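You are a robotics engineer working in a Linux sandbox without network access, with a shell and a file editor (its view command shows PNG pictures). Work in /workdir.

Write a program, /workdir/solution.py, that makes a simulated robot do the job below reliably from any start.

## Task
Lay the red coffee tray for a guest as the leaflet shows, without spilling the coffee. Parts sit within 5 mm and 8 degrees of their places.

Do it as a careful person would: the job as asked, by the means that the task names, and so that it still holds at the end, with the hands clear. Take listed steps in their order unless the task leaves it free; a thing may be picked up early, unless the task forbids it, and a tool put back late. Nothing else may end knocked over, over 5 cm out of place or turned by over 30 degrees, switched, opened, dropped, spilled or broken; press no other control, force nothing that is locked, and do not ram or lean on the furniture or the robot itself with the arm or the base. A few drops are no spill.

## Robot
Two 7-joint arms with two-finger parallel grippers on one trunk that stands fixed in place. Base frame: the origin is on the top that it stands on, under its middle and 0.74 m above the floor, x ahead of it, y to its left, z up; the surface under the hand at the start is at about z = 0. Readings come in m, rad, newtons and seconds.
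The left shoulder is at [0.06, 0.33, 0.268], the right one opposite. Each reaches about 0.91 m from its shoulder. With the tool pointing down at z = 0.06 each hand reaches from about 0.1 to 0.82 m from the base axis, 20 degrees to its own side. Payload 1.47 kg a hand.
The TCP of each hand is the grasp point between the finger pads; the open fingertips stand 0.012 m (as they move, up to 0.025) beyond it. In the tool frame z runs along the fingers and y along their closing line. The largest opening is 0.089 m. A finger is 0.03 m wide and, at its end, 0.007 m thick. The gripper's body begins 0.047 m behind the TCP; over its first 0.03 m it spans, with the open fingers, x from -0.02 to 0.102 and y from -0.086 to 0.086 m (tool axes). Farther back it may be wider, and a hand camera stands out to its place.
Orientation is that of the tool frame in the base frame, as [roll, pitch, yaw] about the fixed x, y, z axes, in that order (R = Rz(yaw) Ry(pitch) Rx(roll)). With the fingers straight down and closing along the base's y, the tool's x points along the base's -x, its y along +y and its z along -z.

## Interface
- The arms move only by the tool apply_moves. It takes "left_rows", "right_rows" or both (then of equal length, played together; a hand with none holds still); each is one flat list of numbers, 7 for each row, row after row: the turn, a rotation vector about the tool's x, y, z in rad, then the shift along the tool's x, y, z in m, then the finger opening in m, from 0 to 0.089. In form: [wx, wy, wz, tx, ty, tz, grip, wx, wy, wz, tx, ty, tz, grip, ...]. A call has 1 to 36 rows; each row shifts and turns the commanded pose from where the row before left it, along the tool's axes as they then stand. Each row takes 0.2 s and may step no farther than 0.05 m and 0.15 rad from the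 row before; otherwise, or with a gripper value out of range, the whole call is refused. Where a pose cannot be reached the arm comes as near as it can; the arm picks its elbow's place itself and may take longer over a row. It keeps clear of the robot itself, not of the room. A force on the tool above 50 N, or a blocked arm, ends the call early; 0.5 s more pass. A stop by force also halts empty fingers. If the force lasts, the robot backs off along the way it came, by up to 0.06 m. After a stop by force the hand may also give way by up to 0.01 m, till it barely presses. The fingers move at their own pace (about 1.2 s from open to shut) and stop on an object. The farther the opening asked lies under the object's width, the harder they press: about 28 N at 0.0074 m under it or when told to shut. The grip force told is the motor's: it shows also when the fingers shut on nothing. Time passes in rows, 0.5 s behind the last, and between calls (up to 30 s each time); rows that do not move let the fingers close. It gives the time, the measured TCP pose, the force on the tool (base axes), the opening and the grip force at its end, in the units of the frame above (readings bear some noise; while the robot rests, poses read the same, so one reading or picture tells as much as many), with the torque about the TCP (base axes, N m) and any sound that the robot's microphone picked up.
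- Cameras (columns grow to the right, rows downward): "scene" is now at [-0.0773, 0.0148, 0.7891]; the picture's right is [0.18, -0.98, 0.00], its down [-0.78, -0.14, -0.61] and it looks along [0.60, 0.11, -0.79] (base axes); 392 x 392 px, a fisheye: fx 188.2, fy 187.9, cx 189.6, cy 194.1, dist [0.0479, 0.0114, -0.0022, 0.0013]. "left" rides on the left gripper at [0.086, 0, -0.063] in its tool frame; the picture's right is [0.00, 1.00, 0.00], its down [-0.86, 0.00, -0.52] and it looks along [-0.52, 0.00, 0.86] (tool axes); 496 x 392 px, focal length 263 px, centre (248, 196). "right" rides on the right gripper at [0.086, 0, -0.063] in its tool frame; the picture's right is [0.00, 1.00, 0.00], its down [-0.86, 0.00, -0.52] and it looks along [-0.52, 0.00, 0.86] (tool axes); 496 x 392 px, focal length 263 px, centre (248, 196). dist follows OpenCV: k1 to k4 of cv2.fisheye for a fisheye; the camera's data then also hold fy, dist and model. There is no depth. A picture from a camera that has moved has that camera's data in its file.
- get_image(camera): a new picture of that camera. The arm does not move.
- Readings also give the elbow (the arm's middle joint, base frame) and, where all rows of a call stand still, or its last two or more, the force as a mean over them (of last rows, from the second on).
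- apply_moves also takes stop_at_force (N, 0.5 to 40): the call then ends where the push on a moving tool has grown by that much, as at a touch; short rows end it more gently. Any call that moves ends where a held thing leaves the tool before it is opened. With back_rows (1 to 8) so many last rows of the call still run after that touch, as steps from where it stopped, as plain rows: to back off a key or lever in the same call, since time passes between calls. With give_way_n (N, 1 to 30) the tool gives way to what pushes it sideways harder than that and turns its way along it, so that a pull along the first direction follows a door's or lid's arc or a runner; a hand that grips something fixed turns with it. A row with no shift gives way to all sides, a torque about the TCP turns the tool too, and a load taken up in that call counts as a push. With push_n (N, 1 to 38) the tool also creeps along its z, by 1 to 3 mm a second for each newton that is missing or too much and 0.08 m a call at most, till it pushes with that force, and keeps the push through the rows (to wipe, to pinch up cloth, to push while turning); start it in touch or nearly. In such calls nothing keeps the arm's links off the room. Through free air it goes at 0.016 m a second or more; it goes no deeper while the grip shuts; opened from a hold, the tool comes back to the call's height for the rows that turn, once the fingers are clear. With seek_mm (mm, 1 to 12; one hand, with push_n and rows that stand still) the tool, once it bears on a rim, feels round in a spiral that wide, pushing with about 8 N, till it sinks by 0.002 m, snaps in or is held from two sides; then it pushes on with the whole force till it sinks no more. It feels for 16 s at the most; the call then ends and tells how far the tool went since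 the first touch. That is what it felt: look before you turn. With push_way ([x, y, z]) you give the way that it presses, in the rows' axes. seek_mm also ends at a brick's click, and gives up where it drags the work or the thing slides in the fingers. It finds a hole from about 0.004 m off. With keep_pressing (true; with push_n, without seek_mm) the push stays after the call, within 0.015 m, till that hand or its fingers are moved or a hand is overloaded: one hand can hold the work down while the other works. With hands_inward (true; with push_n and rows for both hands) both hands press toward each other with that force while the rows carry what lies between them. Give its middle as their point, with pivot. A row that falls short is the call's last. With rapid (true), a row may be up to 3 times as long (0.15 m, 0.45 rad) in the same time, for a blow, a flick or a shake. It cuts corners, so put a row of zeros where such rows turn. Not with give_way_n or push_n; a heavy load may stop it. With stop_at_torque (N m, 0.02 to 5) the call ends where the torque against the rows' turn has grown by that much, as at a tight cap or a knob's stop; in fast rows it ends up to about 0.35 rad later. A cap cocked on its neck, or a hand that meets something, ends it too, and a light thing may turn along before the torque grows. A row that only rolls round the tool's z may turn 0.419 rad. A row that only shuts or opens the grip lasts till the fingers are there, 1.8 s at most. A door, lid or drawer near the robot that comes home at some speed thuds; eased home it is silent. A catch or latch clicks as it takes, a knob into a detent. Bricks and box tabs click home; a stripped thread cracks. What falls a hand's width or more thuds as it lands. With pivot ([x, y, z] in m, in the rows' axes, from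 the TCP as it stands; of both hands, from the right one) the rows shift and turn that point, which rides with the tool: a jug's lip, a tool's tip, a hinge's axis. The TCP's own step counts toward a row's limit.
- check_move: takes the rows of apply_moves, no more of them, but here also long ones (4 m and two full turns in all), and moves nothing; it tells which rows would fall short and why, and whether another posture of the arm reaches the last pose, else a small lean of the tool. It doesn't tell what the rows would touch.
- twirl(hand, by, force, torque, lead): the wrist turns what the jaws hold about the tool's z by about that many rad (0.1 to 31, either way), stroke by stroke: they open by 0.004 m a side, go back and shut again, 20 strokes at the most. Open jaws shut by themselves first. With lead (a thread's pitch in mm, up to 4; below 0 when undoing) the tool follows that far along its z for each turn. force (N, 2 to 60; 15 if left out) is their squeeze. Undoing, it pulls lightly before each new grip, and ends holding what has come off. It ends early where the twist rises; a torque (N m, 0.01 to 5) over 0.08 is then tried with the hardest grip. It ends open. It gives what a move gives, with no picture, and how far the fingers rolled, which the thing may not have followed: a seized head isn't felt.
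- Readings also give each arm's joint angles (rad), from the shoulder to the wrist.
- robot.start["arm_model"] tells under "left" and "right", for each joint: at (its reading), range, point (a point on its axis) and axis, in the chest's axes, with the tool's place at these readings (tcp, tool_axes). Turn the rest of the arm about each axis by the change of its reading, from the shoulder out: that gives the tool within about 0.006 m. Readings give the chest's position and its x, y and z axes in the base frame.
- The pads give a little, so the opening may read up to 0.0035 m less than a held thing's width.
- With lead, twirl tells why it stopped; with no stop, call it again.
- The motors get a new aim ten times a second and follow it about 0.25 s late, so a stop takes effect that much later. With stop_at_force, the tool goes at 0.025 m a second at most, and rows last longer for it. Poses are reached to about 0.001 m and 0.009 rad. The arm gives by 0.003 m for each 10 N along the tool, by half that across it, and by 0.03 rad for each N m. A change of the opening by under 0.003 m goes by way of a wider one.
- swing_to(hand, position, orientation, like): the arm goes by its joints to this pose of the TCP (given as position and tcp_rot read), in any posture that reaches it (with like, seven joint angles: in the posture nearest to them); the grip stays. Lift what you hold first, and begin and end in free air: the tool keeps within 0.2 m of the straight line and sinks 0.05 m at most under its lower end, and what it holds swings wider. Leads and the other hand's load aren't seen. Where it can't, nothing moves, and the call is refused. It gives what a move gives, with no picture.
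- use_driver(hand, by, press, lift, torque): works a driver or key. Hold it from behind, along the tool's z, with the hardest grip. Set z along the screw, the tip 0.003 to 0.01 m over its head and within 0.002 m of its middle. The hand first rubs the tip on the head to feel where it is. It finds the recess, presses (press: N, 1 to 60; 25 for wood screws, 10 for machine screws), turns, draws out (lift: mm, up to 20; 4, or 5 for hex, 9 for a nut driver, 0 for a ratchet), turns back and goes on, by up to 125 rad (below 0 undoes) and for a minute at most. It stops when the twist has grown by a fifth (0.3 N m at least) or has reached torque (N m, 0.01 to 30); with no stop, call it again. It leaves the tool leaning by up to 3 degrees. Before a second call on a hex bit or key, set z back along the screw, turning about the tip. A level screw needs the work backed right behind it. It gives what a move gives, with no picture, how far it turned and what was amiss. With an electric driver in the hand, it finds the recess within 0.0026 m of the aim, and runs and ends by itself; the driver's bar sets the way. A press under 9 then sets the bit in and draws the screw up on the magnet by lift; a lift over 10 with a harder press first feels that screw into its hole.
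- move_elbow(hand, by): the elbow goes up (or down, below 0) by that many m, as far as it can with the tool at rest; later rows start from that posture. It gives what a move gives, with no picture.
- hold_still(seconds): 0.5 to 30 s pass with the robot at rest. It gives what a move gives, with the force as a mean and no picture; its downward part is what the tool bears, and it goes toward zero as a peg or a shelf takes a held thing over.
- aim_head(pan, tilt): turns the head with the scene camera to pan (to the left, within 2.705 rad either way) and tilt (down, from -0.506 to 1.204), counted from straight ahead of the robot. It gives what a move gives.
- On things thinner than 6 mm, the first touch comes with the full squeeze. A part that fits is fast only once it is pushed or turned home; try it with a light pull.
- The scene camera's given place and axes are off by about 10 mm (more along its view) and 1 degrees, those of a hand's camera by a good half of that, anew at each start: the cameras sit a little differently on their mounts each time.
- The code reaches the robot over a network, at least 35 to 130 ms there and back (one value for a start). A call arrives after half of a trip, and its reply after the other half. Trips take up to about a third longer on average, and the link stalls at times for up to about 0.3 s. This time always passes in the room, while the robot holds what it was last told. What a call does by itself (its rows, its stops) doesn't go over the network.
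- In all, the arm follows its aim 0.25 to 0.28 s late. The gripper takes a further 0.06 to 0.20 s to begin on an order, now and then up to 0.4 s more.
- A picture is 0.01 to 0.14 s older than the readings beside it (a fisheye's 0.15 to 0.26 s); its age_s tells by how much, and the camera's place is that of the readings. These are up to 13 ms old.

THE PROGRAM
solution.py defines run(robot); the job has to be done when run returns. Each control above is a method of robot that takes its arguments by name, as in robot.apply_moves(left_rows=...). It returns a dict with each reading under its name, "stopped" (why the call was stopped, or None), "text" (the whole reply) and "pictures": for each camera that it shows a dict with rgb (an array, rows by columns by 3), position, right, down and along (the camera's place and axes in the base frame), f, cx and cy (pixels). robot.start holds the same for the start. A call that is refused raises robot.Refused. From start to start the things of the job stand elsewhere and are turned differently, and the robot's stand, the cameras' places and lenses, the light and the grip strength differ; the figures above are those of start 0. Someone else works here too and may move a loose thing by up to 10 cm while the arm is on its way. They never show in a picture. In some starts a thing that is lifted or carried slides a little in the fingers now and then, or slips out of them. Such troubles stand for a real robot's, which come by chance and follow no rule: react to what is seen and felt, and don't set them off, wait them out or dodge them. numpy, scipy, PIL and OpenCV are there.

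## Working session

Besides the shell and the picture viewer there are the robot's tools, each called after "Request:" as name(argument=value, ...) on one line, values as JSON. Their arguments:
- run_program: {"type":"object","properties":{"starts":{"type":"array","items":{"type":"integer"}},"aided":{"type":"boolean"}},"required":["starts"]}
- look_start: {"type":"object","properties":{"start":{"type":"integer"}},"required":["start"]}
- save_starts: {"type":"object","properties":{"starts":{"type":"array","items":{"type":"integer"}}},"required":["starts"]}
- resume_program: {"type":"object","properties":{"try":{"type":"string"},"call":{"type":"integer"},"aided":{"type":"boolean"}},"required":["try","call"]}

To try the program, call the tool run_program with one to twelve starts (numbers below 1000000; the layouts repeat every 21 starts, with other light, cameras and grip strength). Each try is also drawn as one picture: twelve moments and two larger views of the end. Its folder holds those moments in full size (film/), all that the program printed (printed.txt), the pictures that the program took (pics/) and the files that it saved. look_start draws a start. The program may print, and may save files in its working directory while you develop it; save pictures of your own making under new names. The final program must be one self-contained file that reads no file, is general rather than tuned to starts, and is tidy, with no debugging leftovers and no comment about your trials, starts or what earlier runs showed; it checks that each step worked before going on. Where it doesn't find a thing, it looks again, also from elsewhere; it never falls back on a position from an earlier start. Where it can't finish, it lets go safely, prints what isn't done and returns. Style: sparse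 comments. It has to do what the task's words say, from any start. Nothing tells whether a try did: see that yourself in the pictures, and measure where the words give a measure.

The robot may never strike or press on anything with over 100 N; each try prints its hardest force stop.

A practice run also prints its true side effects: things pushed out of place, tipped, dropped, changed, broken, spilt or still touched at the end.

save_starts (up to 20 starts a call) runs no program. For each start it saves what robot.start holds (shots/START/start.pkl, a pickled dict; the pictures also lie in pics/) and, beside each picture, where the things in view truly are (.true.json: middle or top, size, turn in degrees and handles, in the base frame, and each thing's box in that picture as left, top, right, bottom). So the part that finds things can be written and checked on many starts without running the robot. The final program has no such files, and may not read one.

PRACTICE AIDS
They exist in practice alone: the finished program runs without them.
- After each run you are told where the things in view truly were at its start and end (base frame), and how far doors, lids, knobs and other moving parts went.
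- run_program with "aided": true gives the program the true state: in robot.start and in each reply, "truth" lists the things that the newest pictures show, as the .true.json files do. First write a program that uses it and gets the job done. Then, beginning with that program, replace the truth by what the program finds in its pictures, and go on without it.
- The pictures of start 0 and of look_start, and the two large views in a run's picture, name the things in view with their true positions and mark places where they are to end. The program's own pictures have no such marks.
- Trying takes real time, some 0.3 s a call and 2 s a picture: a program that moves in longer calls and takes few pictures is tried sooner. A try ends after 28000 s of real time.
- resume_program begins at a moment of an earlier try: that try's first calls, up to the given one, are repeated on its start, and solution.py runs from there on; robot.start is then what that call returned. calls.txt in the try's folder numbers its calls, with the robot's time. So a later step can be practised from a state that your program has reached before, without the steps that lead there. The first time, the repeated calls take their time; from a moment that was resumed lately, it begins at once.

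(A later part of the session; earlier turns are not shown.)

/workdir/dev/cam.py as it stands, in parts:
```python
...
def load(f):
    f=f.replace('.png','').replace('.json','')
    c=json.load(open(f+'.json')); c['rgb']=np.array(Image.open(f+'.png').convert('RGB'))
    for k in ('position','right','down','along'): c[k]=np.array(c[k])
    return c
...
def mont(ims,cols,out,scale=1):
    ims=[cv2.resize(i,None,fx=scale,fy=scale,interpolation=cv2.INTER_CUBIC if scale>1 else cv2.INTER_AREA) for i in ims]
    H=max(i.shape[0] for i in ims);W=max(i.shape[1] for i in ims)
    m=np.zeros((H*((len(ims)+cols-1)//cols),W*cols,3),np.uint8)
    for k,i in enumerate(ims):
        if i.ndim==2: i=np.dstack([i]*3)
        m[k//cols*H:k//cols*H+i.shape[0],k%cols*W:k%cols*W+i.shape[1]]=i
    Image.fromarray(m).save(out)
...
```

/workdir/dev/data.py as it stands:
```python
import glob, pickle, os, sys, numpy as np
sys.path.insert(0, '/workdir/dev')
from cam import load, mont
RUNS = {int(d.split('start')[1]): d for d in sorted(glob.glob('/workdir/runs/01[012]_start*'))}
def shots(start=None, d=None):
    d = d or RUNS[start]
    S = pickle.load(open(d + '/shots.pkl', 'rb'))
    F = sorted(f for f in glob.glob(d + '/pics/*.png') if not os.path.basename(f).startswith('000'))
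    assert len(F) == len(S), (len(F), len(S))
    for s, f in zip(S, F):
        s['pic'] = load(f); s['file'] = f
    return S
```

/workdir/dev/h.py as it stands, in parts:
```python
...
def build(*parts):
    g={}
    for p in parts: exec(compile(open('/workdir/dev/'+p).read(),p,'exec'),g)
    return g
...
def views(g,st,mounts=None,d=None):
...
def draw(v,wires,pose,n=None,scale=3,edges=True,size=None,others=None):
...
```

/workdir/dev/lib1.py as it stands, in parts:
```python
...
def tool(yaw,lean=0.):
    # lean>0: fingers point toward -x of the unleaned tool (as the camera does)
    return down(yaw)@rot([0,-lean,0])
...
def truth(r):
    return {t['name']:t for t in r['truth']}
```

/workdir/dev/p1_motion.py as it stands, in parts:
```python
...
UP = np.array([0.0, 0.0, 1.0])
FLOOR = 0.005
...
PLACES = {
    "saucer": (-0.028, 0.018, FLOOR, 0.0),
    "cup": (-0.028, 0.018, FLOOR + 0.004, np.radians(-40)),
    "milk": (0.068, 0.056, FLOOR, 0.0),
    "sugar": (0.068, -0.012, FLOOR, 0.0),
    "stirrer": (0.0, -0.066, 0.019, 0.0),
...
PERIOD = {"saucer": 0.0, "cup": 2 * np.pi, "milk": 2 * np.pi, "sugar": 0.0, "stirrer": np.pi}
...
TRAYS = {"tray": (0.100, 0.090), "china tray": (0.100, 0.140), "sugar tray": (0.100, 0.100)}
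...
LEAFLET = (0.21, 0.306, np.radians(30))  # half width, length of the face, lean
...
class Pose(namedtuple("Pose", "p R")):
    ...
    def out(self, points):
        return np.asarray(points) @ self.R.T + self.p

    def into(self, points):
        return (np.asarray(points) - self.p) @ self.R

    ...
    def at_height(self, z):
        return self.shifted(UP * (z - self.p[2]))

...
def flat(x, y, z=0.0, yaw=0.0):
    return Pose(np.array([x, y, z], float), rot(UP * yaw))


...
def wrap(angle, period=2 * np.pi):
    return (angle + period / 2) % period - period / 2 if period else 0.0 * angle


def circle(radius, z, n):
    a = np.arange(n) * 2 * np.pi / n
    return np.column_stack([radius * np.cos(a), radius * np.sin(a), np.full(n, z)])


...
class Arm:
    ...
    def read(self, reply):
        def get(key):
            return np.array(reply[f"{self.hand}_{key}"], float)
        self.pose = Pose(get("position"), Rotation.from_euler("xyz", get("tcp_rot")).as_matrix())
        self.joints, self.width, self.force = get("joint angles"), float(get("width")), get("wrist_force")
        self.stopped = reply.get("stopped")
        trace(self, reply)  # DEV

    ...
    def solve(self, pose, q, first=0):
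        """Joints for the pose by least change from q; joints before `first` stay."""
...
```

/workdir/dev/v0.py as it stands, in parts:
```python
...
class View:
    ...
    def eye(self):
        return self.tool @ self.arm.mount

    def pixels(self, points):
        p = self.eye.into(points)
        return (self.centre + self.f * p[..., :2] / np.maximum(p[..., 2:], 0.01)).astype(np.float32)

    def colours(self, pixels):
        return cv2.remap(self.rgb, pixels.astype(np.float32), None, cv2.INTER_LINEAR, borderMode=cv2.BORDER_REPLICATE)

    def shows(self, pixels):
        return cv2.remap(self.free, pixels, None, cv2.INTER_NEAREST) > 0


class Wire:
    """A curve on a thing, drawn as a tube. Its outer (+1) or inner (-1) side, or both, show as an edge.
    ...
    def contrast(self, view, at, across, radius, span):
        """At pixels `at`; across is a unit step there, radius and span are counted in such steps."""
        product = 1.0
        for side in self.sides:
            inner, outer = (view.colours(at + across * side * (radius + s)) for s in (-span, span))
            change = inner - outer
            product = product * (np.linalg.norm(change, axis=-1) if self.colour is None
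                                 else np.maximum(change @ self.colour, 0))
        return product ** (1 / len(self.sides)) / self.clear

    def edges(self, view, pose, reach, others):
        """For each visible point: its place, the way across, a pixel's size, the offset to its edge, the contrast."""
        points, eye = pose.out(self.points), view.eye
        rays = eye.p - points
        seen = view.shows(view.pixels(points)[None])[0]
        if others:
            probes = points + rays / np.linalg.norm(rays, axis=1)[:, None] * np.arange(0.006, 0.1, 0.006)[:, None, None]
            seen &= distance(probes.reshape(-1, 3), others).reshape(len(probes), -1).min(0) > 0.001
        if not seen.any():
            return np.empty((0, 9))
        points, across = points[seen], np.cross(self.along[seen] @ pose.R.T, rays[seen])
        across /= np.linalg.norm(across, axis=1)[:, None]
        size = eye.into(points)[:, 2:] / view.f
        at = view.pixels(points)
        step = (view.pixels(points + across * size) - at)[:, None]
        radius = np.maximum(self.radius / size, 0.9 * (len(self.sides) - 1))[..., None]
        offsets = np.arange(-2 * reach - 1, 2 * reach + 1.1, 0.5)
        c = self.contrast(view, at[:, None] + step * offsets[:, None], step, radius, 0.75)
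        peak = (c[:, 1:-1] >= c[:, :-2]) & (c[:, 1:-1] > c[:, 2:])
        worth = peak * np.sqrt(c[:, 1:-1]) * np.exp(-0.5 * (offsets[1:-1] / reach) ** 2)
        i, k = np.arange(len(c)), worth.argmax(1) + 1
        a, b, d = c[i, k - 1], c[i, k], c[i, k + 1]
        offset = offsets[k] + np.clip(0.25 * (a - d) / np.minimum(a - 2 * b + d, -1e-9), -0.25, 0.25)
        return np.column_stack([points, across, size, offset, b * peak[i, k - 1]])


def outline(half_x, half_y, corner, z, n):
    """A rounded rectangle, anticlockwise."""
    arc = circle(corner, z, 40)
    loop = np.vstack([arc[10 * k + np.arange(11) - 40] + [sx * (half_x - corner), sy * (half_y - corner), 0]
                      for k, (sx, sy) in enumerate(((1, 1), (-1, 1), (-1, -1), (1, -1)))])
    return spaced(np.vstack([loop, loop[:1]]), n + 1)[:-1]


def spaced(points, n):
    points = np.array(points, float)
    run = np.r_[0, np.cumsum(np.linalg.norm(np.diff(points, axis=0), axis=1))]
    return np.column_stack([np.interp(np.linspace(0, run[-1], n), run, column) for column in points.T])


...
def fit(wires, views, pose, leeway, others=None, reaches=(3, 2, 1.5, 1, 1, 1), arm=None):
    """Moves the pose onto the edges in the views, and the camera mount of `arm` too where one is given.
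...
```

View /workdir/dev/v.png

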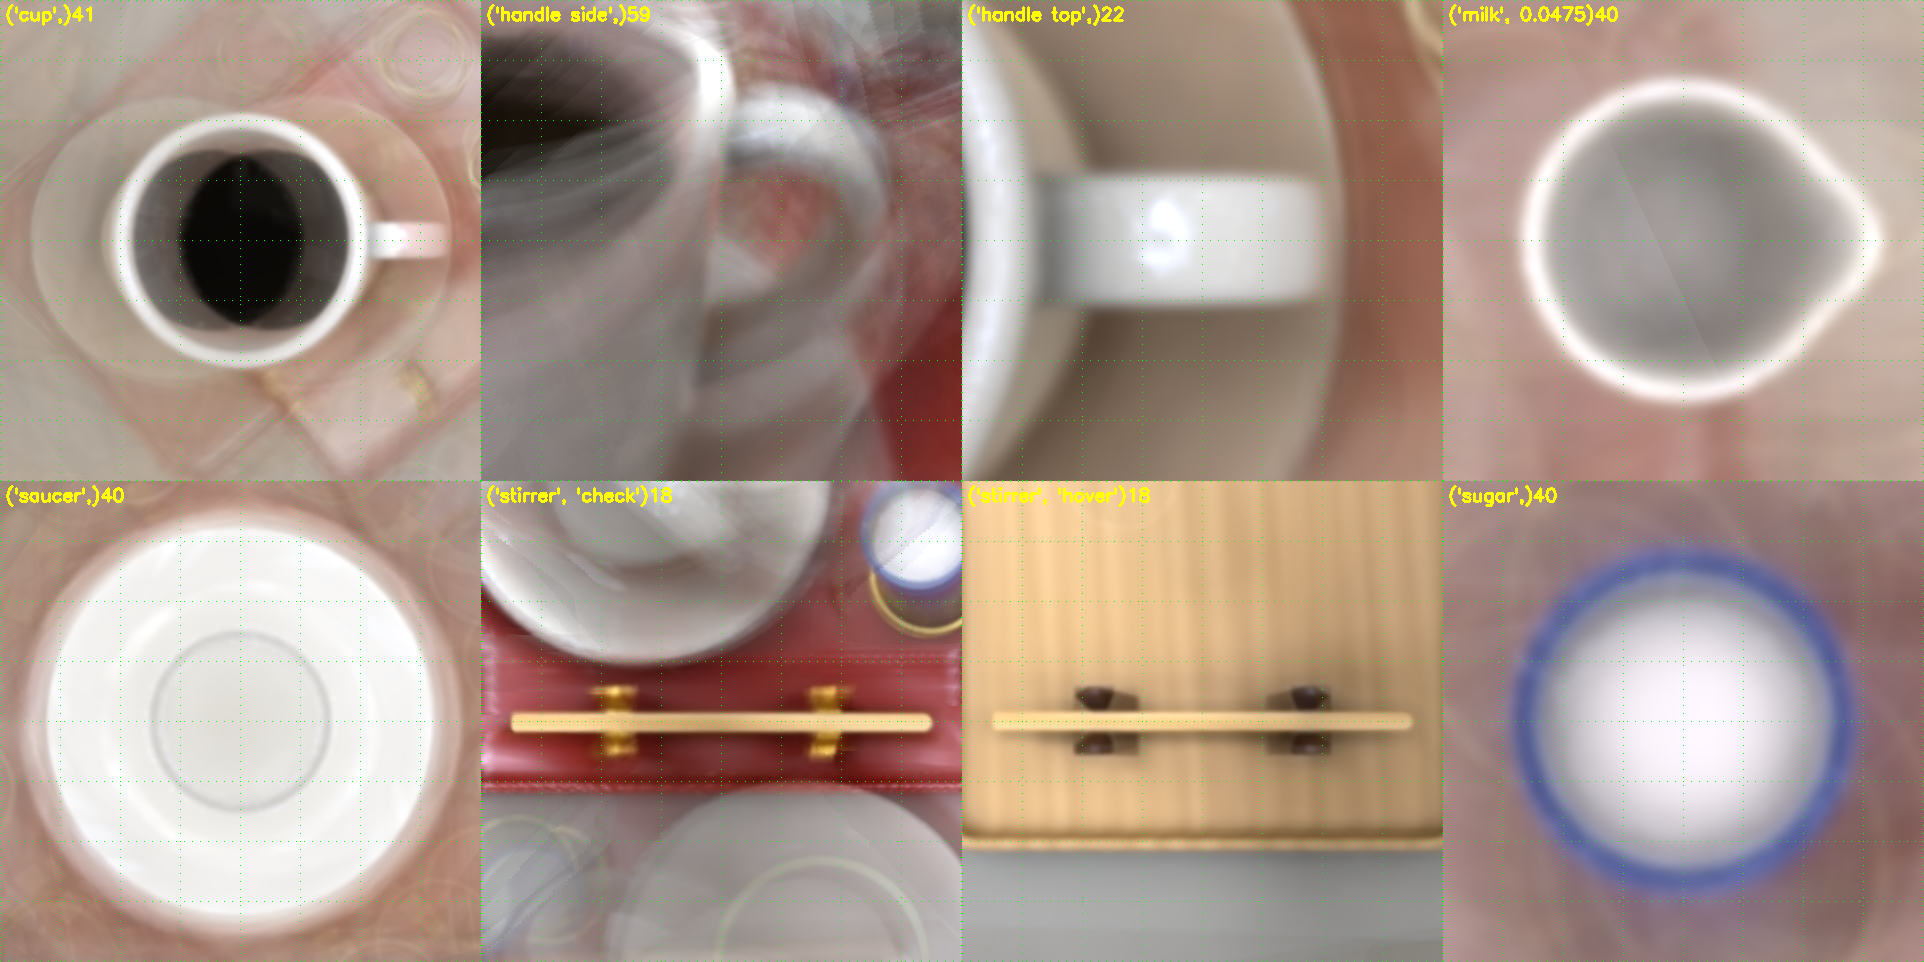

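```bash
cd /workdir; cat > dev/v1.py <<'EOF'


def arc(radius, z, first, last, n):
    a = np.radians(np.linspace(first, last, n))
    r = radius(a) if callable(radius) else radius
    return np.column_stack([r * np.cos(a), r * np.sin(a), np.full(n, z)])


def spout(angle):
    return 0.0152 + 0.0037 * np.exp(-(angle / 0.38) ** 2)


PALE, YELLOW, BLUE, BOTH = (0, 0.3, 0.7), (0, 1, -1), (-1, 0, 1), (1, -1)
# The first wire finds a thing, the others tell its turn and add to the fit.
WIRES = {
    "tray": [Wire(outline(0.093, 0.083, 0.011, 0.0075, 96), 0.0072, (1,), (0.5, -1, 0), 0.25)] + [
        Wire(circle(radius, 0.0086, n) + [*PLACES[part][:2], 0], 0.0016, BOTH, YELLOW, 0.15)
        for part, radius, n in (("saucer", 0.0372, 48), ("milk", 0.0201, 28), ("sugar", 0.0201, 28))],
    "china tray": [Wire(outline(0.093, 0.133, 0.011, 0.007, 96), 0.007, (1,), YELLOW, 0.1)],
    "sugar tray": [Wire(outline(0.093, 0.093, 0.011, 0.007, 96), 0.007, (1,), YELLOW, 0.1)] + [
        Wire(spaced([[x, -0.066, 0.022], [x, -0.044, 0.022]], 8), 0.005, BOTH, (-1, 0, 0), 0.15) for x in (-0.035, 0.035)],
    "saucer": [Wire(circle(0.064, 0.019, 96), 0.001, (1,), PALE, 0.1),
               Wire(circle(0.0295, 0.007, 32), 0.0006, BOTH, (-0.33, -0.33, -0.33), 0.04)],
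    "cup": [Wire(circle(0.0398, 0.0666, 96), 0.0024, BOTH, PALE, 0.08),
            Wire(spaced([[0.046, 0, 0.057], [0.051, 0, 0.058], [0.056, 0, 0.0565], [0.061, 0, 0.052], [0.063, 0, 0.047]], 16),
                 0.0065, BOTH, PALE, 0.08)],
    "milk": [Wire(arc(spout, 0.0475, 45, 315, 48), 0.0009, BOTH, (0.25, 0.4, 0.35), 0.06),
             Wire(arc(spout, 0.0475, -41, 41, 20), 0.0009, BOTH, (0.25, 0.4, 0.35), 0.06)],
    "sugar": [Wire(circle(0.016, 0.0335, 48), 0.0011, BOTH, BLUE, 0.05)],
    "stirrer": [Wire(spaced([[-0.066, 0, 0.0015], [0.066, 0, 0.0015]], 48), 0.003, BOTH, (0.5, 0.7, -0.2), 0.06)] + [
        Wire(spaced([[x, -0.02 * x, 0.0015], [x, 0.02 * x, 0.0015]], 6), 0.0, (1,), (0.5, 0.7, -0.2), 0.06) for x in (-0.07, 0.07)],
}
EOF
cat > /tmp/shape.py <<'EOF'
import sys,time; sys.path.insert(0,'dev')
from h import *
g=build('p1_motion.py','p0_dev.py','v0.py','v1.py'); globals().update(g)
M=pickle.load(open('dev/mounts.pkl','rb'))
ALL={st:views(g,st,M[st])[0] for st in range(20)}
def groups(name,tags):
    for st,V in ALL.items():
        U=[v for v in V if v.tag in [name+' '+t for t in tags]]
        if not U: continue
        t=U[-1].truth[name]
        if all(np.linalg.norm(v.truth[name].p-t.p)<0.0015 for v in U): yield st,U,t
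if __name__=='__main__':
  ims=[]
  for name,sets in (('saucer',(['top'],['hover'],['near'],['top','hover'],['top','hover','near'],['check'],['left'])),('cup',(['hover'],['near'],['hover','near'],['check'],['held2'])),('milk',(['hover'],['near'],['hover','near'],['check'],['held2'])),('sugar',(['hover'],['near'],['hover','near'],['check'],['held2'])),('stirrer',(['hover'],['near'],['check'],['held2']))):
    for tags in sets:
        D=[];S=[]
        for st,U,t in groups(name,tags):
            if 'held2' in tags and np.linalg.norm(U[0].tool.into(t.p)[:2])>0.02: continue
            z0=t.p[2]
            if name in('milk','sugar','cup','saucer') and 'held2' not in tags:
                t=t.at_height({'cup':0.005 if z0<0.007 else 0.009}.get(name,0.005 if z0>0.003 else 0))
            lee=[.003,.003,.0003 if len(tags)==1 else 0.005,0,0,0.1 if PERIOD[name] else 0]
            p,s=fit(WIRES[name],U,t,lee)
            d=p.p-t.p; c=U[-1].tool.R
            D.append(np.r_[d@c[:,0]*1000,d@np.cross(UP,c[:,0])*1000,d[2]*1000,np.degrees(wrap(p.yaw-t.yaw))]); S.append(s[:,1].sum()/max(s[:,0].sum(),1e-9))
            if st in (10,) and len(tags)==1: ims.append(draw(U[0],WIRES[name],p,size=320))
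        D=np.array(D); print(f"{name:8s}{'+'.join(tags):16s} n{len(D)} mean {D.mean(0).round(2)} std {D.std(0).round(2)} max {abs(D).max(0).round(1)} sup {np.min(S):.2f} {np.median(S):.2f}")
  mont(ims,6,'dev/v.png',1)
EOF
python3 /tmp/shape.py
```

```text
saucer  top              n20 mean [-0.37 -0.11 -0.27  0.  ] std [0.31 0.28 0.17 0.  ] max [1.  0.6 0.5 0. ] sup 0.88 0.95
saucer  hover            n20 mean [-0.22 -0.16 -0.17  0.  ] std [0.39 0.66 0.14 0.  ] max [1.  1.4 0.4 0. ] sup 0.71 0.91
saucer  near             n20 mean [-0.48 -0.3  -0.1   0.  ] std [0.49 1.12 0.11 0.  ] max [1.6 2.3 0.3 0. ] sup 0.52 0.75
saucer  top+hover        n20 mean [ 0.1  -0.17 -0.26  0.  ] std [0.36 0.39 0.48 0.  ] max [0.7 0.8 1.1 0. ] sup 0.75 0.91
saucer  top+hover+near   n20 mean [-0.   -0.14 -0.06  0.  ] std [0.34 0.43 0.44 0.  ] max [0.7 0.9 1.3 0. ] sup 0.69 0.82
saucer  check            n20 mean [-0.53 -0.14 -0.15  0.  ] std [0.65 0.46 0.15 0.  ] max [3.  1.1 0.4 0. ] sup 0.48 0.86
saucer  left             n20 mean [-0.51 -0.49 -0.05  0.  ] std [0.62 1.24 0.09 0.  ] max [1.9 2.8 0.3 0. ] sup 0.32 0.75
cup     hover            n20 mean [-1.24  0.15 -0.13 -0.04] std [0.44 0.49 0.11 0.28] max [2.2 1.1 0.3 0.6] sup 0.66 0.94
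cup     near             n20 mean [-1.36  0.18  0.03  0.19] std [0.5  0.53 0.13 0.89] max [2.3 1.2 0.3 2.7] sup 0.51 0.68
cup     hover+near       n20 mean [-1.29  0.16  0.   -0.03] std [0.47 0.52 0.32 0.35] max [2.3 1.2 0.9 0.8] sup 0.58 0.81
cup     check            n20 mean [-1.65 -0.11  0.07  0.03] std [0.73 0.66 0.09 0.28] max [3.2 2.  0.2 0.6] sup 0.00 0.93
cup     held2            n18 mean [-0.6   0.3   0.05 -0.04] std [0.66 0.93 0.07 0.72] max [1.8 2.9 0.2 2. ] sup 0.25 0.60
milk    hover            n20 mean [-0.32 -0.05  0.01  0.09] std [0.47 0.41 0.03 0.98] max [1.2 1.1 0.1 2.6] sup 0.80 0.96
milk    near             n20 mean [-0.46 -0.21  0.02  0.17] std [0.61 0.63 0.05 1.3 ] max [1.6 1.8 0.1 3. ] sup 0.40 0.79
milk    hover+near       n18 mean [-0.12 -0.1   0.47  0.08] std [0.53 0.37 0.8  0.97] max [1.1 0.7 2.5 2.3] sup 0.61 0.85
milk    check            n20 mean [-0.22  0.08 -0.   -0.13] std [0.45 0.35 0.03 0.88] max [1.1 0.8 0.1 2.3] sup 0.00 0.96
milk    held2            n18 mean [-0.97  0.02 -0.02  0.75] std [0.94 0.63 0.05 1.7 ] max [2.6 1.6 0.1 5. ] sup 0.29 0.39
sugar   hover            n20 mean [0.16 0.06 0.   0.  ] std [0.51 0.43 0.02 0.  ] max [1.2 1.1 0.1 0. ] sup 0.90 0.99
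sugar   near             n20 mean [0.03 0.08 0.03 0.  ] std [0.69 0.48 0.02 0.  ] max [1.5 1.  0.1 0. ] sup 0.77 0.91
sugar   hover+near       n20 mean [0.35 0.07 0.38 0.  ] std [0.55 0.46 0.45 0.  ] max [1.3 1.1 1.5 0. ] sup 0.89 0.93
sugar   check            n20 mean [ 0.05  0.12 -0.01  0.  ] std [0.43 0.28 0.01 0.  ] max [1.1 0.6 0.  0. ] sup 0.85 0.99
sugar   held2            n20 mean [ 0.09 -0.02  0.03  0.  ] std [0.73 0.41 0.04 0.  ] max [1.8 0.9 0.1 0. ] sup 0.21 0.61
stirrer hover            n18 mean [-0.25 -0.13  0.02  0.01] std [0.38 0.34 0.03 0.28] max [1.1 0.9 0.  0.5] sup 1.00 1.00
stirrer near             n18 mean [ 0.08 -0.21  0.07  0.03] std [0.47 0.45 0.02 0.27] max [1.  1.  0.1 0.5] sup 0.79 0.90
stirrer check            n18 mean [-0.07 -0.1   0.    0.01] std [0.4  0.45 0.01 0.18] max [0.8 1.1 0.  0.5] sup 0.91 0.95
stirrer held2            n18 mean [ 0.16 -0.02  0.02 -0.27] std [0.5  0.64 0.04 0.6 ] max [1.3 1.2 0.1 1.8] sup 0.55 0.85
```

View /workdir/dev/v.png

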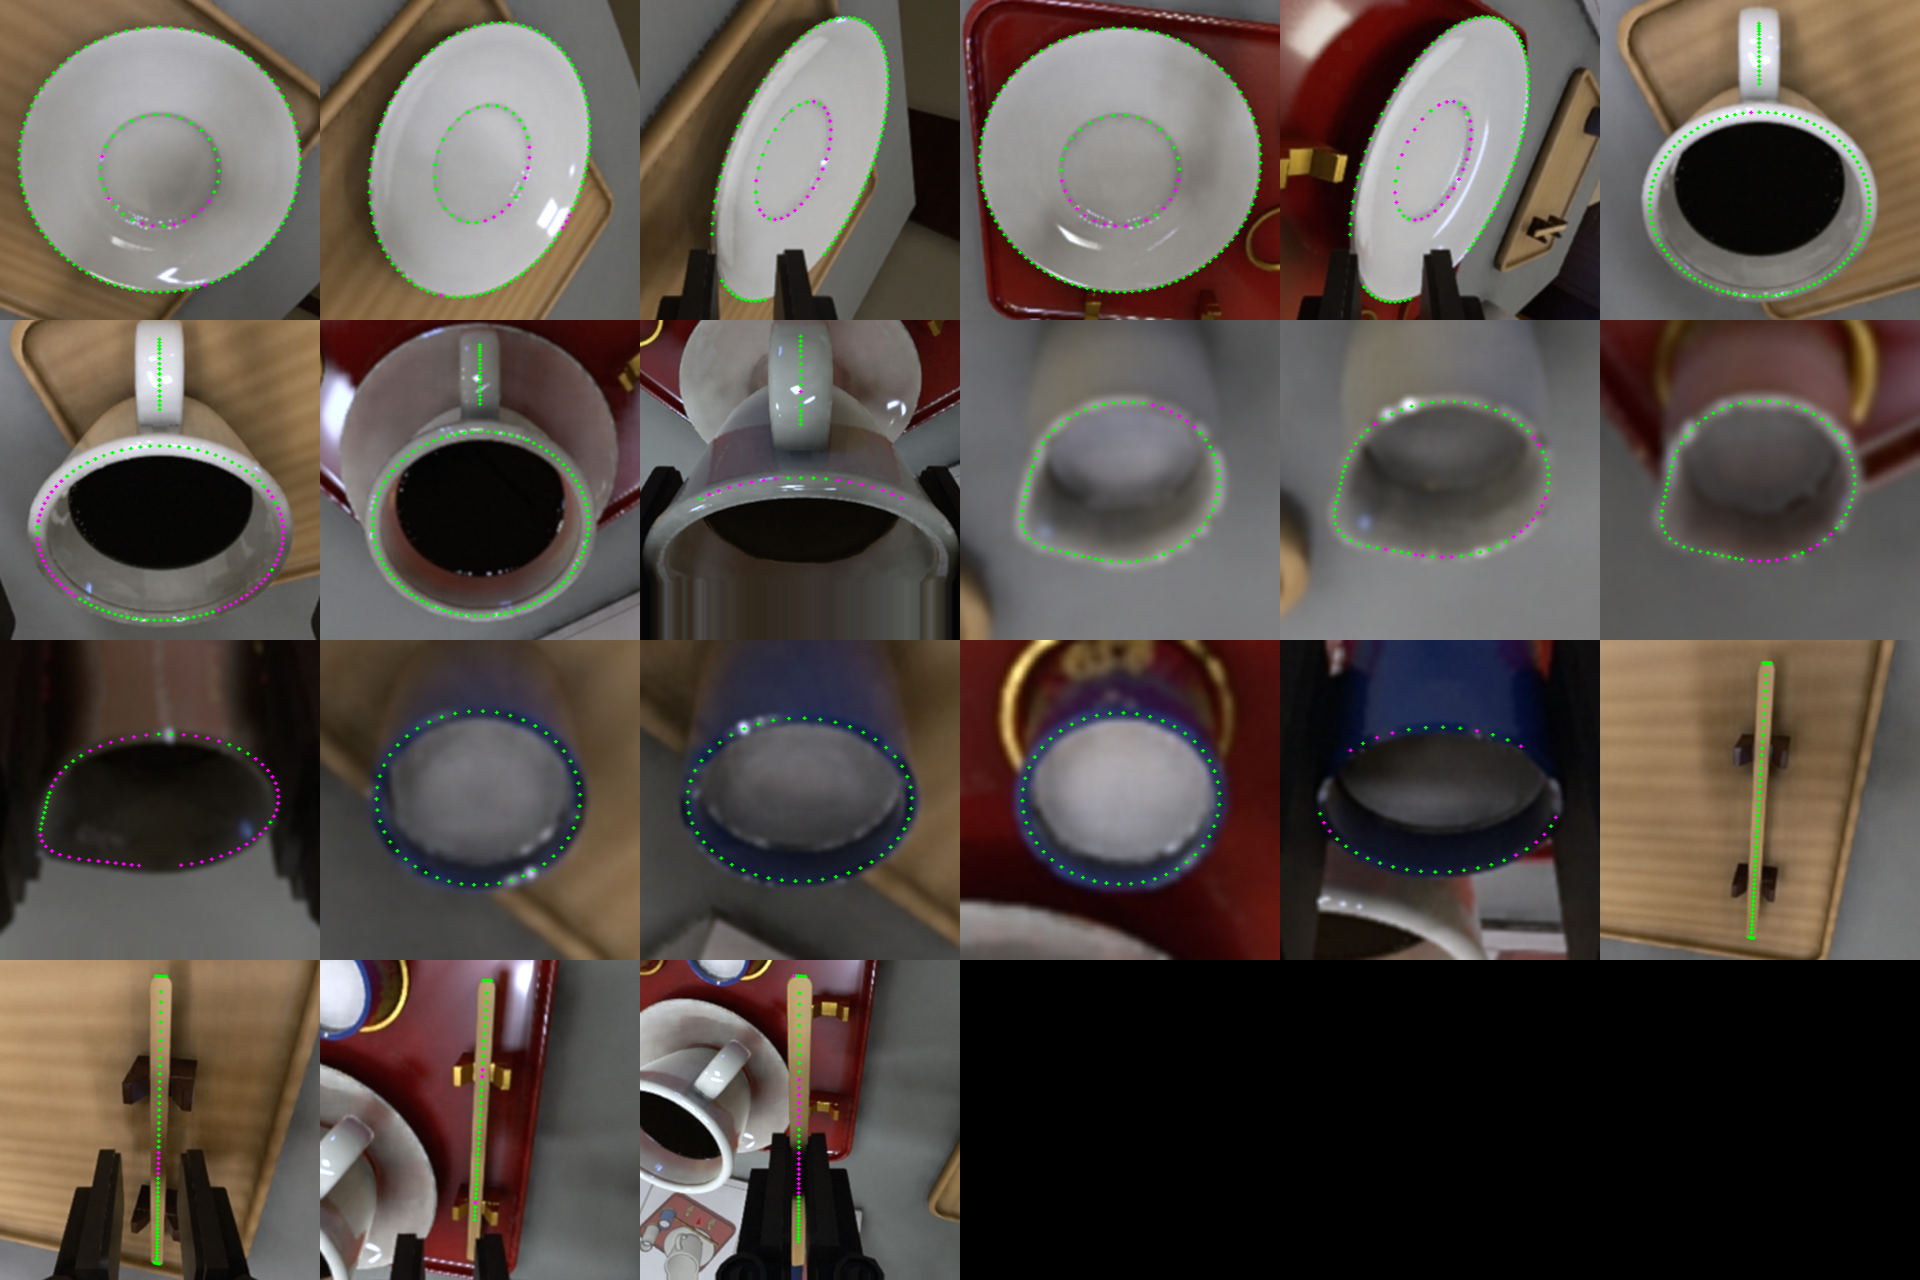

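```bash
cd /workdir; cat > /tmp/shape2.py <<'EOF'
import sys; sys.path.insert(0,'/tmp')
from shape import *
import copy
def data_for(name):
    for st,V in ALL.items():
        for v in V:
            n,*t=v.tag.split()
            if name not in v.truth: continue
            if v.tag in('survey','calib','final') or (n==name and t[0] in('top','hover','near','check')):
                if v.info[name]['tilt']>0: continue
                p=v.truth[name]; z0=p.p[2]
                if name=='cup':
                    if z0>0.007: continue
                    p=p.at_height(0.005)
                elif name=='stirrer': p=p.at_height(0.019)
                elif name in TRAYS: p=p.at_height(0)
                else: p=p.at_height(0.005 if z0>0.003 else 0)
                yield v,p
for name in ('saucer','cup','milk','sugar','china tray','sugar tray'):
    D=list(data_for(name))
    for k,w in enumerate(WIRES[name]):
        if name=='sugar tray' and k: continue
        variants=[w]
        if name=='cup' and k==0:
            for s in (1,-1):
                u=copy.copy(w); u.sides=(s,); variants.append(u)
        for w in variants:
            A=[];o=[];ang=[];cl=[]
            for v,p in D:
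                E=w.edges(v,p,2,None); cl.append(E[:,8]); E=E[E[:,8]>0.75]
                loc=p.into(E[:,:3]); ac=E[:,3:6]@p.R; rad=loc*[1,1,0]; rad/=np.linalg.norm(rad,axis=1)[:,None]
                A.append(np.column_stack([(rad*ac).sum(1),ac[:,2],ac[:,0],ac[:,1]])/E[:,6:7]); o.append(E[:,7]); ang.append(np.degrees(np.arctan2(loc[:,1],loc[:,0])))
            A=np.vstack(A);o=np.concatenate(o);ang=np.concatenate(ang); x=np.zeros(4); cl=np.concatenate(cl)
            for it in range(8):
                t=1/(1+((o-A@x)/0.7)**2); x=np.linalg.solve(A.T*t@A+1e3*np.eye(4),A.T*t@o)
            print(name,k,w.sides,len(o),'dr dz dx dy',(x*1000).round(2),'mad',np.median(abs(o-A@x)).round(2),'clear pct',np.percentile(cl,[10,25,50,75]).round(1))
            if name=='milk':
                r=(o-A[:,1]*0.0)/A[:,0]*1000
                print([(int(a),round(float(np.median(r[abs(abs(ang)-a)<3])),2)) for a in ((48,60,72,90,120,150,177) if k==0 else (2,6,11,15,20,24,28,32,37,41))])
EOF
python3 /tmp/shape2.py
```

```text
saucer 0 (1,) 8958 dr dz dx dy [-0.41  0.46  0.12 -0.05] mad 0.31 clear pct [3.9 5.1 6.3 7.8]
saucer 1 (1, -1) 2438 dr dz dx dy [-0.5  -0.11  0.14 -0.08] mad 0.36 clear pct [0.3 0.8 1.3 2. ]
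cup 0 (1, -1) 7438 dr dz dx dy [-0.55  1.62  0.11 -0.03] mad 0.43 clear pct [1.1 2.9 4.7 6.4]
cup 0 (1,) 7550 dr dz dx dy [-0.31  1.04  0.14  0.01] mad 0.47 clear pct [1.3 3.2 5.5 7.2]
cup 0 (-1,) 7520 dr dz dx dy [-0.66  2.    0.09 -0.06] mad 0.49 clear pct [1.2 2.8 4.7 8.5]
cup 1 (1, -1) 1200 dr dz dx dy [-0.12  0.64 -0.12 -0.  ] mad 0.45 clear pct [0.3 2.2 4.7 6.5]
milk 0 (1, -1) 6480 dr dz dx dy [-0.13  0.59 -0.    0.09] mad 0.36 clear pct [2.  3.2 4.9 6.6]
[(48, -0.1), (60, -0.11), (72, -0.11), (90, -0.13), (120, -0.17), (150, -0.17), (177, -0.2)]
milk 1 (1, -1) 2705 dr dz dx dy [-0.34  0.61  0.17  0.06] mad 0.35 clear pct [1.9 2.9 4.3 6.1]
[(2, -0.09), (6, -0.09), (11, -0.2), (15, -0.22), (20, -0.23), (24, -0.2), (28, -0.13), (32, -0.09), (37, -0.08), (41, -0.1)]
sugar 0 (1, -1) 7329 dr dz dx dy [-0.09  0.24  0.05  0.06] mad 0.43 clear pct [0.9 1.5 2.4 3.4]
china tray 0 (1,) 7205 dr dz dx dy [ 0.87  0.55  0.22 -0.23] mad 0.39 clear pct [0.2 0.8 1.  1.2]
sugar tray 0 (1,) 7127 dr dz dx dy [ 0.88  0.89 -0.01 -0.26] mad 0.41 clear pct [0.7 0.9 1.  1.2]
```

```bash
cd /workdir; cat > /tmp/lf.py <<'EOF'
import sys; sys.path.insert(0,'/tmp')
from shape import *
res=0.00025
U,Vv=np.meshgrid(np.arange(-0.225,0.225,res),np.arange(0.2,-0.02,-res)); acc=0;cnt=1e-6
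for st,V in ALL.items():
    v=[v for v in V if v.tag=='leaflet'][0]; p=v.truth['leaflet']
    P=p.out(np.dstack([-0.5*Vv,U,0.866*Vv])); uv=v.pixels(P); m=v.shows(uv)[...,None]
    im=v.colours(uv); 
    if st==0: ref=im.copy()
    else:
        a=np.float32(ref[330:780,1250:1750].mean(2)); b=np.float32(im[330:780,1250:1750].mean(2))
        Wm=np.eye(2,3,dtype=np.float32); (dx,dy),_=cv2.phaseCorrelate(a,b); Wm[:,2]=dx,dy
        print(st,round(dx*res*1000,1),round(dy*res*1000,1),end='; ')
    acc=acc+im*m; cnt=cnt+m
im=np.clip(acc/cnt*130,0,255).astype(np.uint8).copy()
im[::80,::8]=(0,255,0); im[::8,20::80]=(0,255,0)
mont([im],1,'dev/v.png',1)
EOF
python3 /tmp/lf.py
```

```text
1 -0.0 0.7; 2 0.1 -0.7; 3 -0.9 -0.0; 4 0.1 -0.8; 5 0.1 -0.0; 6 0.2 -0.1; 7 0.1 -0.1; 8 0.0 -1.2; 9 0.1 -0.1; 10 0.1 -0.1; 11 -0.1 0.0; 12 -0.0 -1.3; 13 0.1 -0.0; 14 -0.1 -0.1; 15 -0.1 -0.0; 16 -0.0 -0.1; 17 0.1 -2.0; 18 -0.0 -0.1; 19 -0.0 -0.6; 
```

View /workdir/dev/v.png

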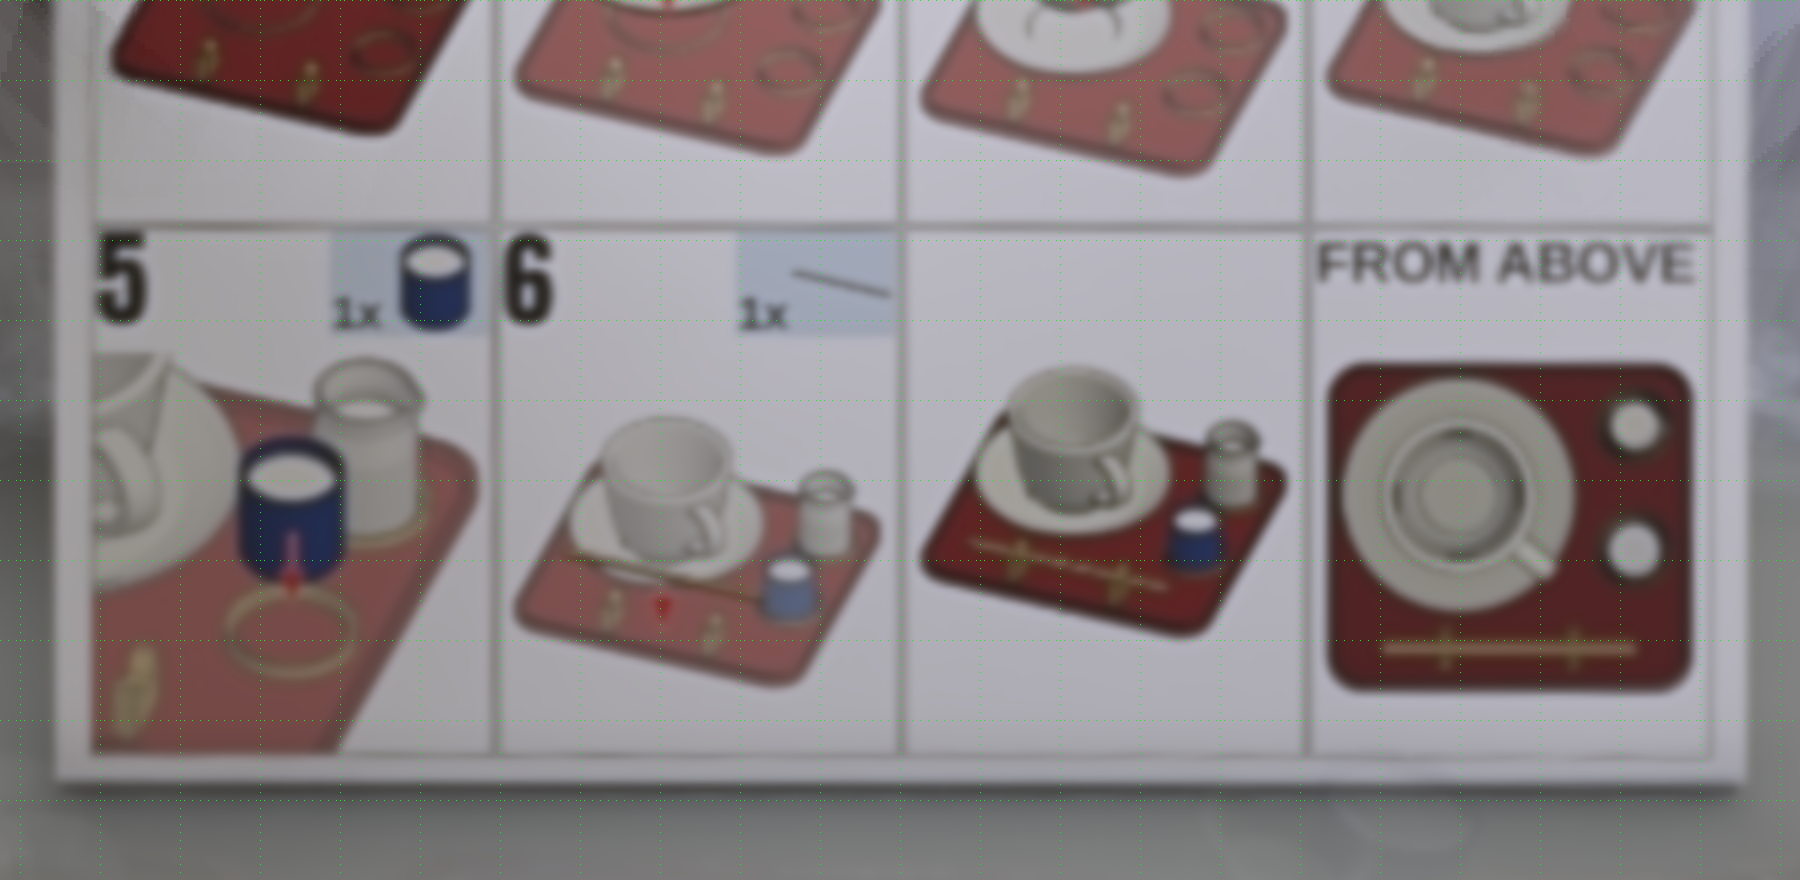

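```bash
cd /workdir; cat > dev/v1.py <<'EOF'


# ---------------------------------------------------------------- finding things

def spouted(first, last, n):
    a = np.radians(np.linspace(first, last, n))
    r = 0.01506 + 0.0037 * np.exp(-(a / 0.37) ** 2)
    return np.column_stack([r * np.cos(a), r * np.sin(a), np.full(n, 0.0481)])


def on_page(points):
    u, v = np.array(points)[:, :2].T
    return np.column_stack([-v * np.sin(LEAFLET[2]), u, v * np.cos(LEAFLET[2])])


LIGHT, DARK, PALE, BIRCH = (0.25, 0.4, 0.35), (-0.3, -0.4, -0.3), (0, 0.3, 0.7), (0.5, 0.7, -0.2)
RED, YELLOW, BLUE = (0.5, -1, 0), (0, 1, -1), (-1, 0, 1)
OUTER, BOTH = (1,), (1, -1)
# The first wire finds a thing; the others tell its turn and add to the fit.
WIRES = {
    "tray": [Wire(outline(0.093, 0.083, 0.011, 0.0075, 96), 0.0072, OUTER, RED, 0.2)] + [
        Wire(circle(radius, 0.0086, n) + [*PLACES[part][:2], 0], 0.0016, BOTH, YELLOW, 0.12)
        for part, radius, n in (("saucer", 0.0372, 48), ("milk", 0.0201, 28), ("sugar", 0.0201, 28))],
    "china tray": [Wire(outline(0.0938, 0.1338, 0.011, 0.0077, 96), 0.007, OUTER, YELLOW, 0.06)],
    "sugar tray": [Wire(outline(0.0938, 0.0938, 0.011, 0.0077, 96), 0.007, OUTER, YELLOW, 0.06)] + [
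        Wire(spaced([[x, -0.066, 0.02], [x, -0.044, 0.02]], 12), 0.005, BOTH, (-1, 0, 0), 0.2) for x in (-0.035, 0.035)],
    "leaflet": [Wire(on_page(outline(0.0456, 0.041, 0.008, 0, 64) + [0.1526, 0.0683, 0]), 0, OUTER, DARK, 0.2),
                Wire(on_page(spaced([[-0.2, 0.004], [0.2, 0.004]], 32)), 0, OUTER, LIGHT, 0.1)],
    "saucer": [Wire(circle(0.0636, 0.0195, 96), 0.001, OUTER, PALE, 0.12),
               Wire(circle(0.029, 0.0069, 24), 0.0006, BOTH, DARK, 0.04)],
    "cup": [Wire(circle(0.0392, 0.0682, 96), 0.0025, BOTH, PALE, 0.1),
            Wire(spaced([[0.046, 0, 0.0576], [0.051, 0, 0.0586], [0.056, 0, 0.057], [0.063, 0, 0.049]], 16),
                 0.0065, BOTH, PALE, 0.1)],
    "milk": [Wire(spouted(45, 315, 48), 0.0009, BOTH, LIGHT, 0.07), Wire(spouted(-41, 41, 20), 0.0009, BOTH, LIGHT, 0.07)],
    "sugar": [Wire(circle(0.0159, 0.0337, 48), 0.0011, BOTH, BLUE, 0.05)],
    "stirrer": [Wire(spaced([[-0.066, 0, 0.0015], [0.066, 0, 0.0015]], 48), 0.003, BOTH, BIRCH, 0.06)] + [
        Wire(spaced([[x, -0.02 * x, 0.0015], [x, 0.02 * x, 0.0015]], 6), 0, OUTER, BIRCH, 0.06) for x in (-0.07, 0.07)],
}
TABLE = ((0.26, 0.66), (-0.53, 0.55))
# Grid step, heights of the foot, and turns in degrees at which the first wire is tried; then turns to add.
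SEARCH = {
    "tray": (0.008, [0], range(0, 180, 6), range(0, 360, 90)),
    "china tray": (0.008, [0], range(0, 180, 5), [0]),
    "sugar tray": (0.008, [0], range(0, 90, 6), range(0, 360, 90)),
    "leaflet": (0.004, [0], range(-9, 10, 3), [0]),
    "saucer": (0.004, [FLOOR], [0], [0]),
    "cup": (0.003, [FLOOR], [0], range(0, 360, 3)),
    "milk": (0.002, [0, FLOOR], [0], range(0, 360, 5)),
    "sugar": (0.002, [0, FLOOR], [0], [0]),
    "stirrer": (0.004, [0.003, 0.019], range(0, 180, 3), [0]),
}


def scores(wires, view, poses, span, every=1):
    """For rows of x, y, z and turn: how many points of the wires are in sight, and the contrast that they meet."""
    result = np.zeros((len(poses), 2))
    for first in range(0, len(poses), 8000):
        part = poses[first:first + 8000]
        cos, sin = np.cos(part[:, 3:]), np.sin(part[:, 3:])
        for wire in wires:
            points, along = (np.dstack([cos * x - sin * y, sin * x + cos * y, 0 * cos + z])
                             for x, y, z in (wire.points[::every].T, wire.along[::every].T))
            points += part[:, None, :3]
            across = np.cross(along, view.eye.p - points)
            across /= np.sqrt(np.einsum("ijk,ijk->ij", across, across))[..., None]
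            at = view.pixels(points)
            step, seen = (view.pixels(points + 0.001 * across) - at) * 1000, view.shows(at)
            contrast = wire.contrast(view, at, step, wire.radius, span)
            result[first:first + 8000] += np.column_stack([seen.sum(1), (seen * contrast / (contrast + 2)).sum(1)])
    return result * every / sum(len(wire.points) for wire in wires)


def candidates(name, views, area, count):
    step, heights, turns, _ = SEARCH[name]
    axes = [np.arange(*area[0], step), np.arange(*area[1], step), heights, np.radians(turns)]
    poses = np.stack(np.meshgrid(*axes), -1).reshape(-1, 4)
    wires = WIRES[name][:1]
    middle, every = wires[0].points.mean(0), len(wires[0].points) // 12
    kept = []
    for view in views:
        near = poses[view.shows(view.pixels(poses[:, :3] + middle), everywhere=True)]
        seen, met = scores(wires, view, near, 0.8 * step, every).T
        kept.append(near[np.argsort(-met / (seen + 0.3))[:1500]])
    poses = np.unique(np.vstack(kept), axis=0)
    each = [scores(wires, view, poses, 0.8 * step, 2) for view in views]
    found = []
    for tally in [sum(each)] + each * (len(views) > 1):
        worth = tally[:, 1] / (tally[:, 0] + 0.5)
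        for _ in range(count if not found else 1):
            for best in [poses[worth.argmax()]] if len(poses) else []:
                worth[np.hypot(*(poses - best)[:, :2].T) < 0.015] = 0
                if all(np.hypot(*(best - other)[:2]) > 0.004 for other in found):
                    found.append(best)
    return [flat(*row) for row in found]
EOF
python3 - <<'EOF'
s=open('/workdir/dev/v0.py').read()
s=s.replace("""            inner, outer = (view.colours(at + across * side * (radius + s)) for s in (-span, span))
""","""            depths = np.maximum(radius - span, 0 if len(self.sides) > 1 else -span), radius + span
            inner, outer = (view.colours(at + across * (side * depth)) for depth in depths)
""")
s=s.replace("""    def shows(self, pixels):
        return cv2.remap(self.free, pixels, None, cv2.INTER_NEAREST) > 0
""","""    def shows(self, pixels, everywhere=False):
        column, row = np.moveaxis(np.clip(pixels + 0.5, 0, np.array(self.free.shape[::-1]) - 1).astype(int), -1, 0)
        return self.free[row, column] > 0
""").replace("view.shows(view.pixels(points)[None])[0]","view.shows(view.pixels(points))")
open('/workdir/dev/v0.py','w').write(s)
EOF
cat > /tmp/cand.py <<'EOF'
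import sys,time; sys.path.insert(0,'/tmp')
from shape import *
for name in sys.argv[1:]:
    out=[];t0=time.time()
    for st,V in ALL.items():
        U=[v for v in V if v.tag==('leaflet' if name=='leaflet' else 'survey')]
        t=[v for v in V if v.tag=='leaflet'][0].truth[name]
        C=candidates(name,U,((0.2,0.36),(-0.14,0.14)) if name=='leaflet' else TABLE,3)
        d=[np.hypot(*(c.p-t.p)[:2])*1000 for c in C]
        k=int(np.argmax(np.array(d)<10)) if min(d)<10 else -1
        out.append(f"{k}/{len(C)}:{d[k]:.0f}")
    print(name,f"{(time.time()-t0)/20:.1f}s",*out)
EOF
python3 /tmp/cand.py tray "china tray" "sugar tray" leaflet & python3 /tmp/cand.py saucer cup milk sugar; wait
```

```text
tray 1.2s 0/4:1 0/4:2 0/4:1 0/4:4 0/5:4 0/3:6 0/4:5 0/5:5 0/5:4 0/4:2 0/4:4 0/5:2 0/4:2 0/5:5 0/5:4 0/6:4 0/4:1 0/5:0 0/5:4 0/4:4
china tray 1.3s 0/4:5 0/4:4 0/4:4 0/4:3 0/4:4 0/5:1 0/5:5 2/4:3 0/3:1 1/3:5 1/4:1 0/3:0 0/4:4 2/3:3 0/4:2 2/3:4 0/4:0 0/5:1 0/4:3 0/4:2
sugar tray 0.7s 0/3:4 0/3:4 0/4:2 0/3:3 0/5:5 0/3:2 0/3:2 0/4:3 0/5:4 0/4:4 0/3:2 0/3:1 0/3:4 0/3:3 0/5:4 0/3:4 0/3:3 0/3:5 0/3:4 0/4:6
leaflet 0.0s 0/3:2 0/3:7 0/3:1 0/3:8 0/3:3 0/3:4 0/3:2 0/3:1 0/3:3 0/3:3 0/3:3 0/3:2 0/3:8 0/3:3 0/3:8 0/3:5 0/3:5 0/3:5 0/3:9 0/3:4bash:  2606 Killed                     python3 /tmp/cand.py saucer cup milk sugar
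```

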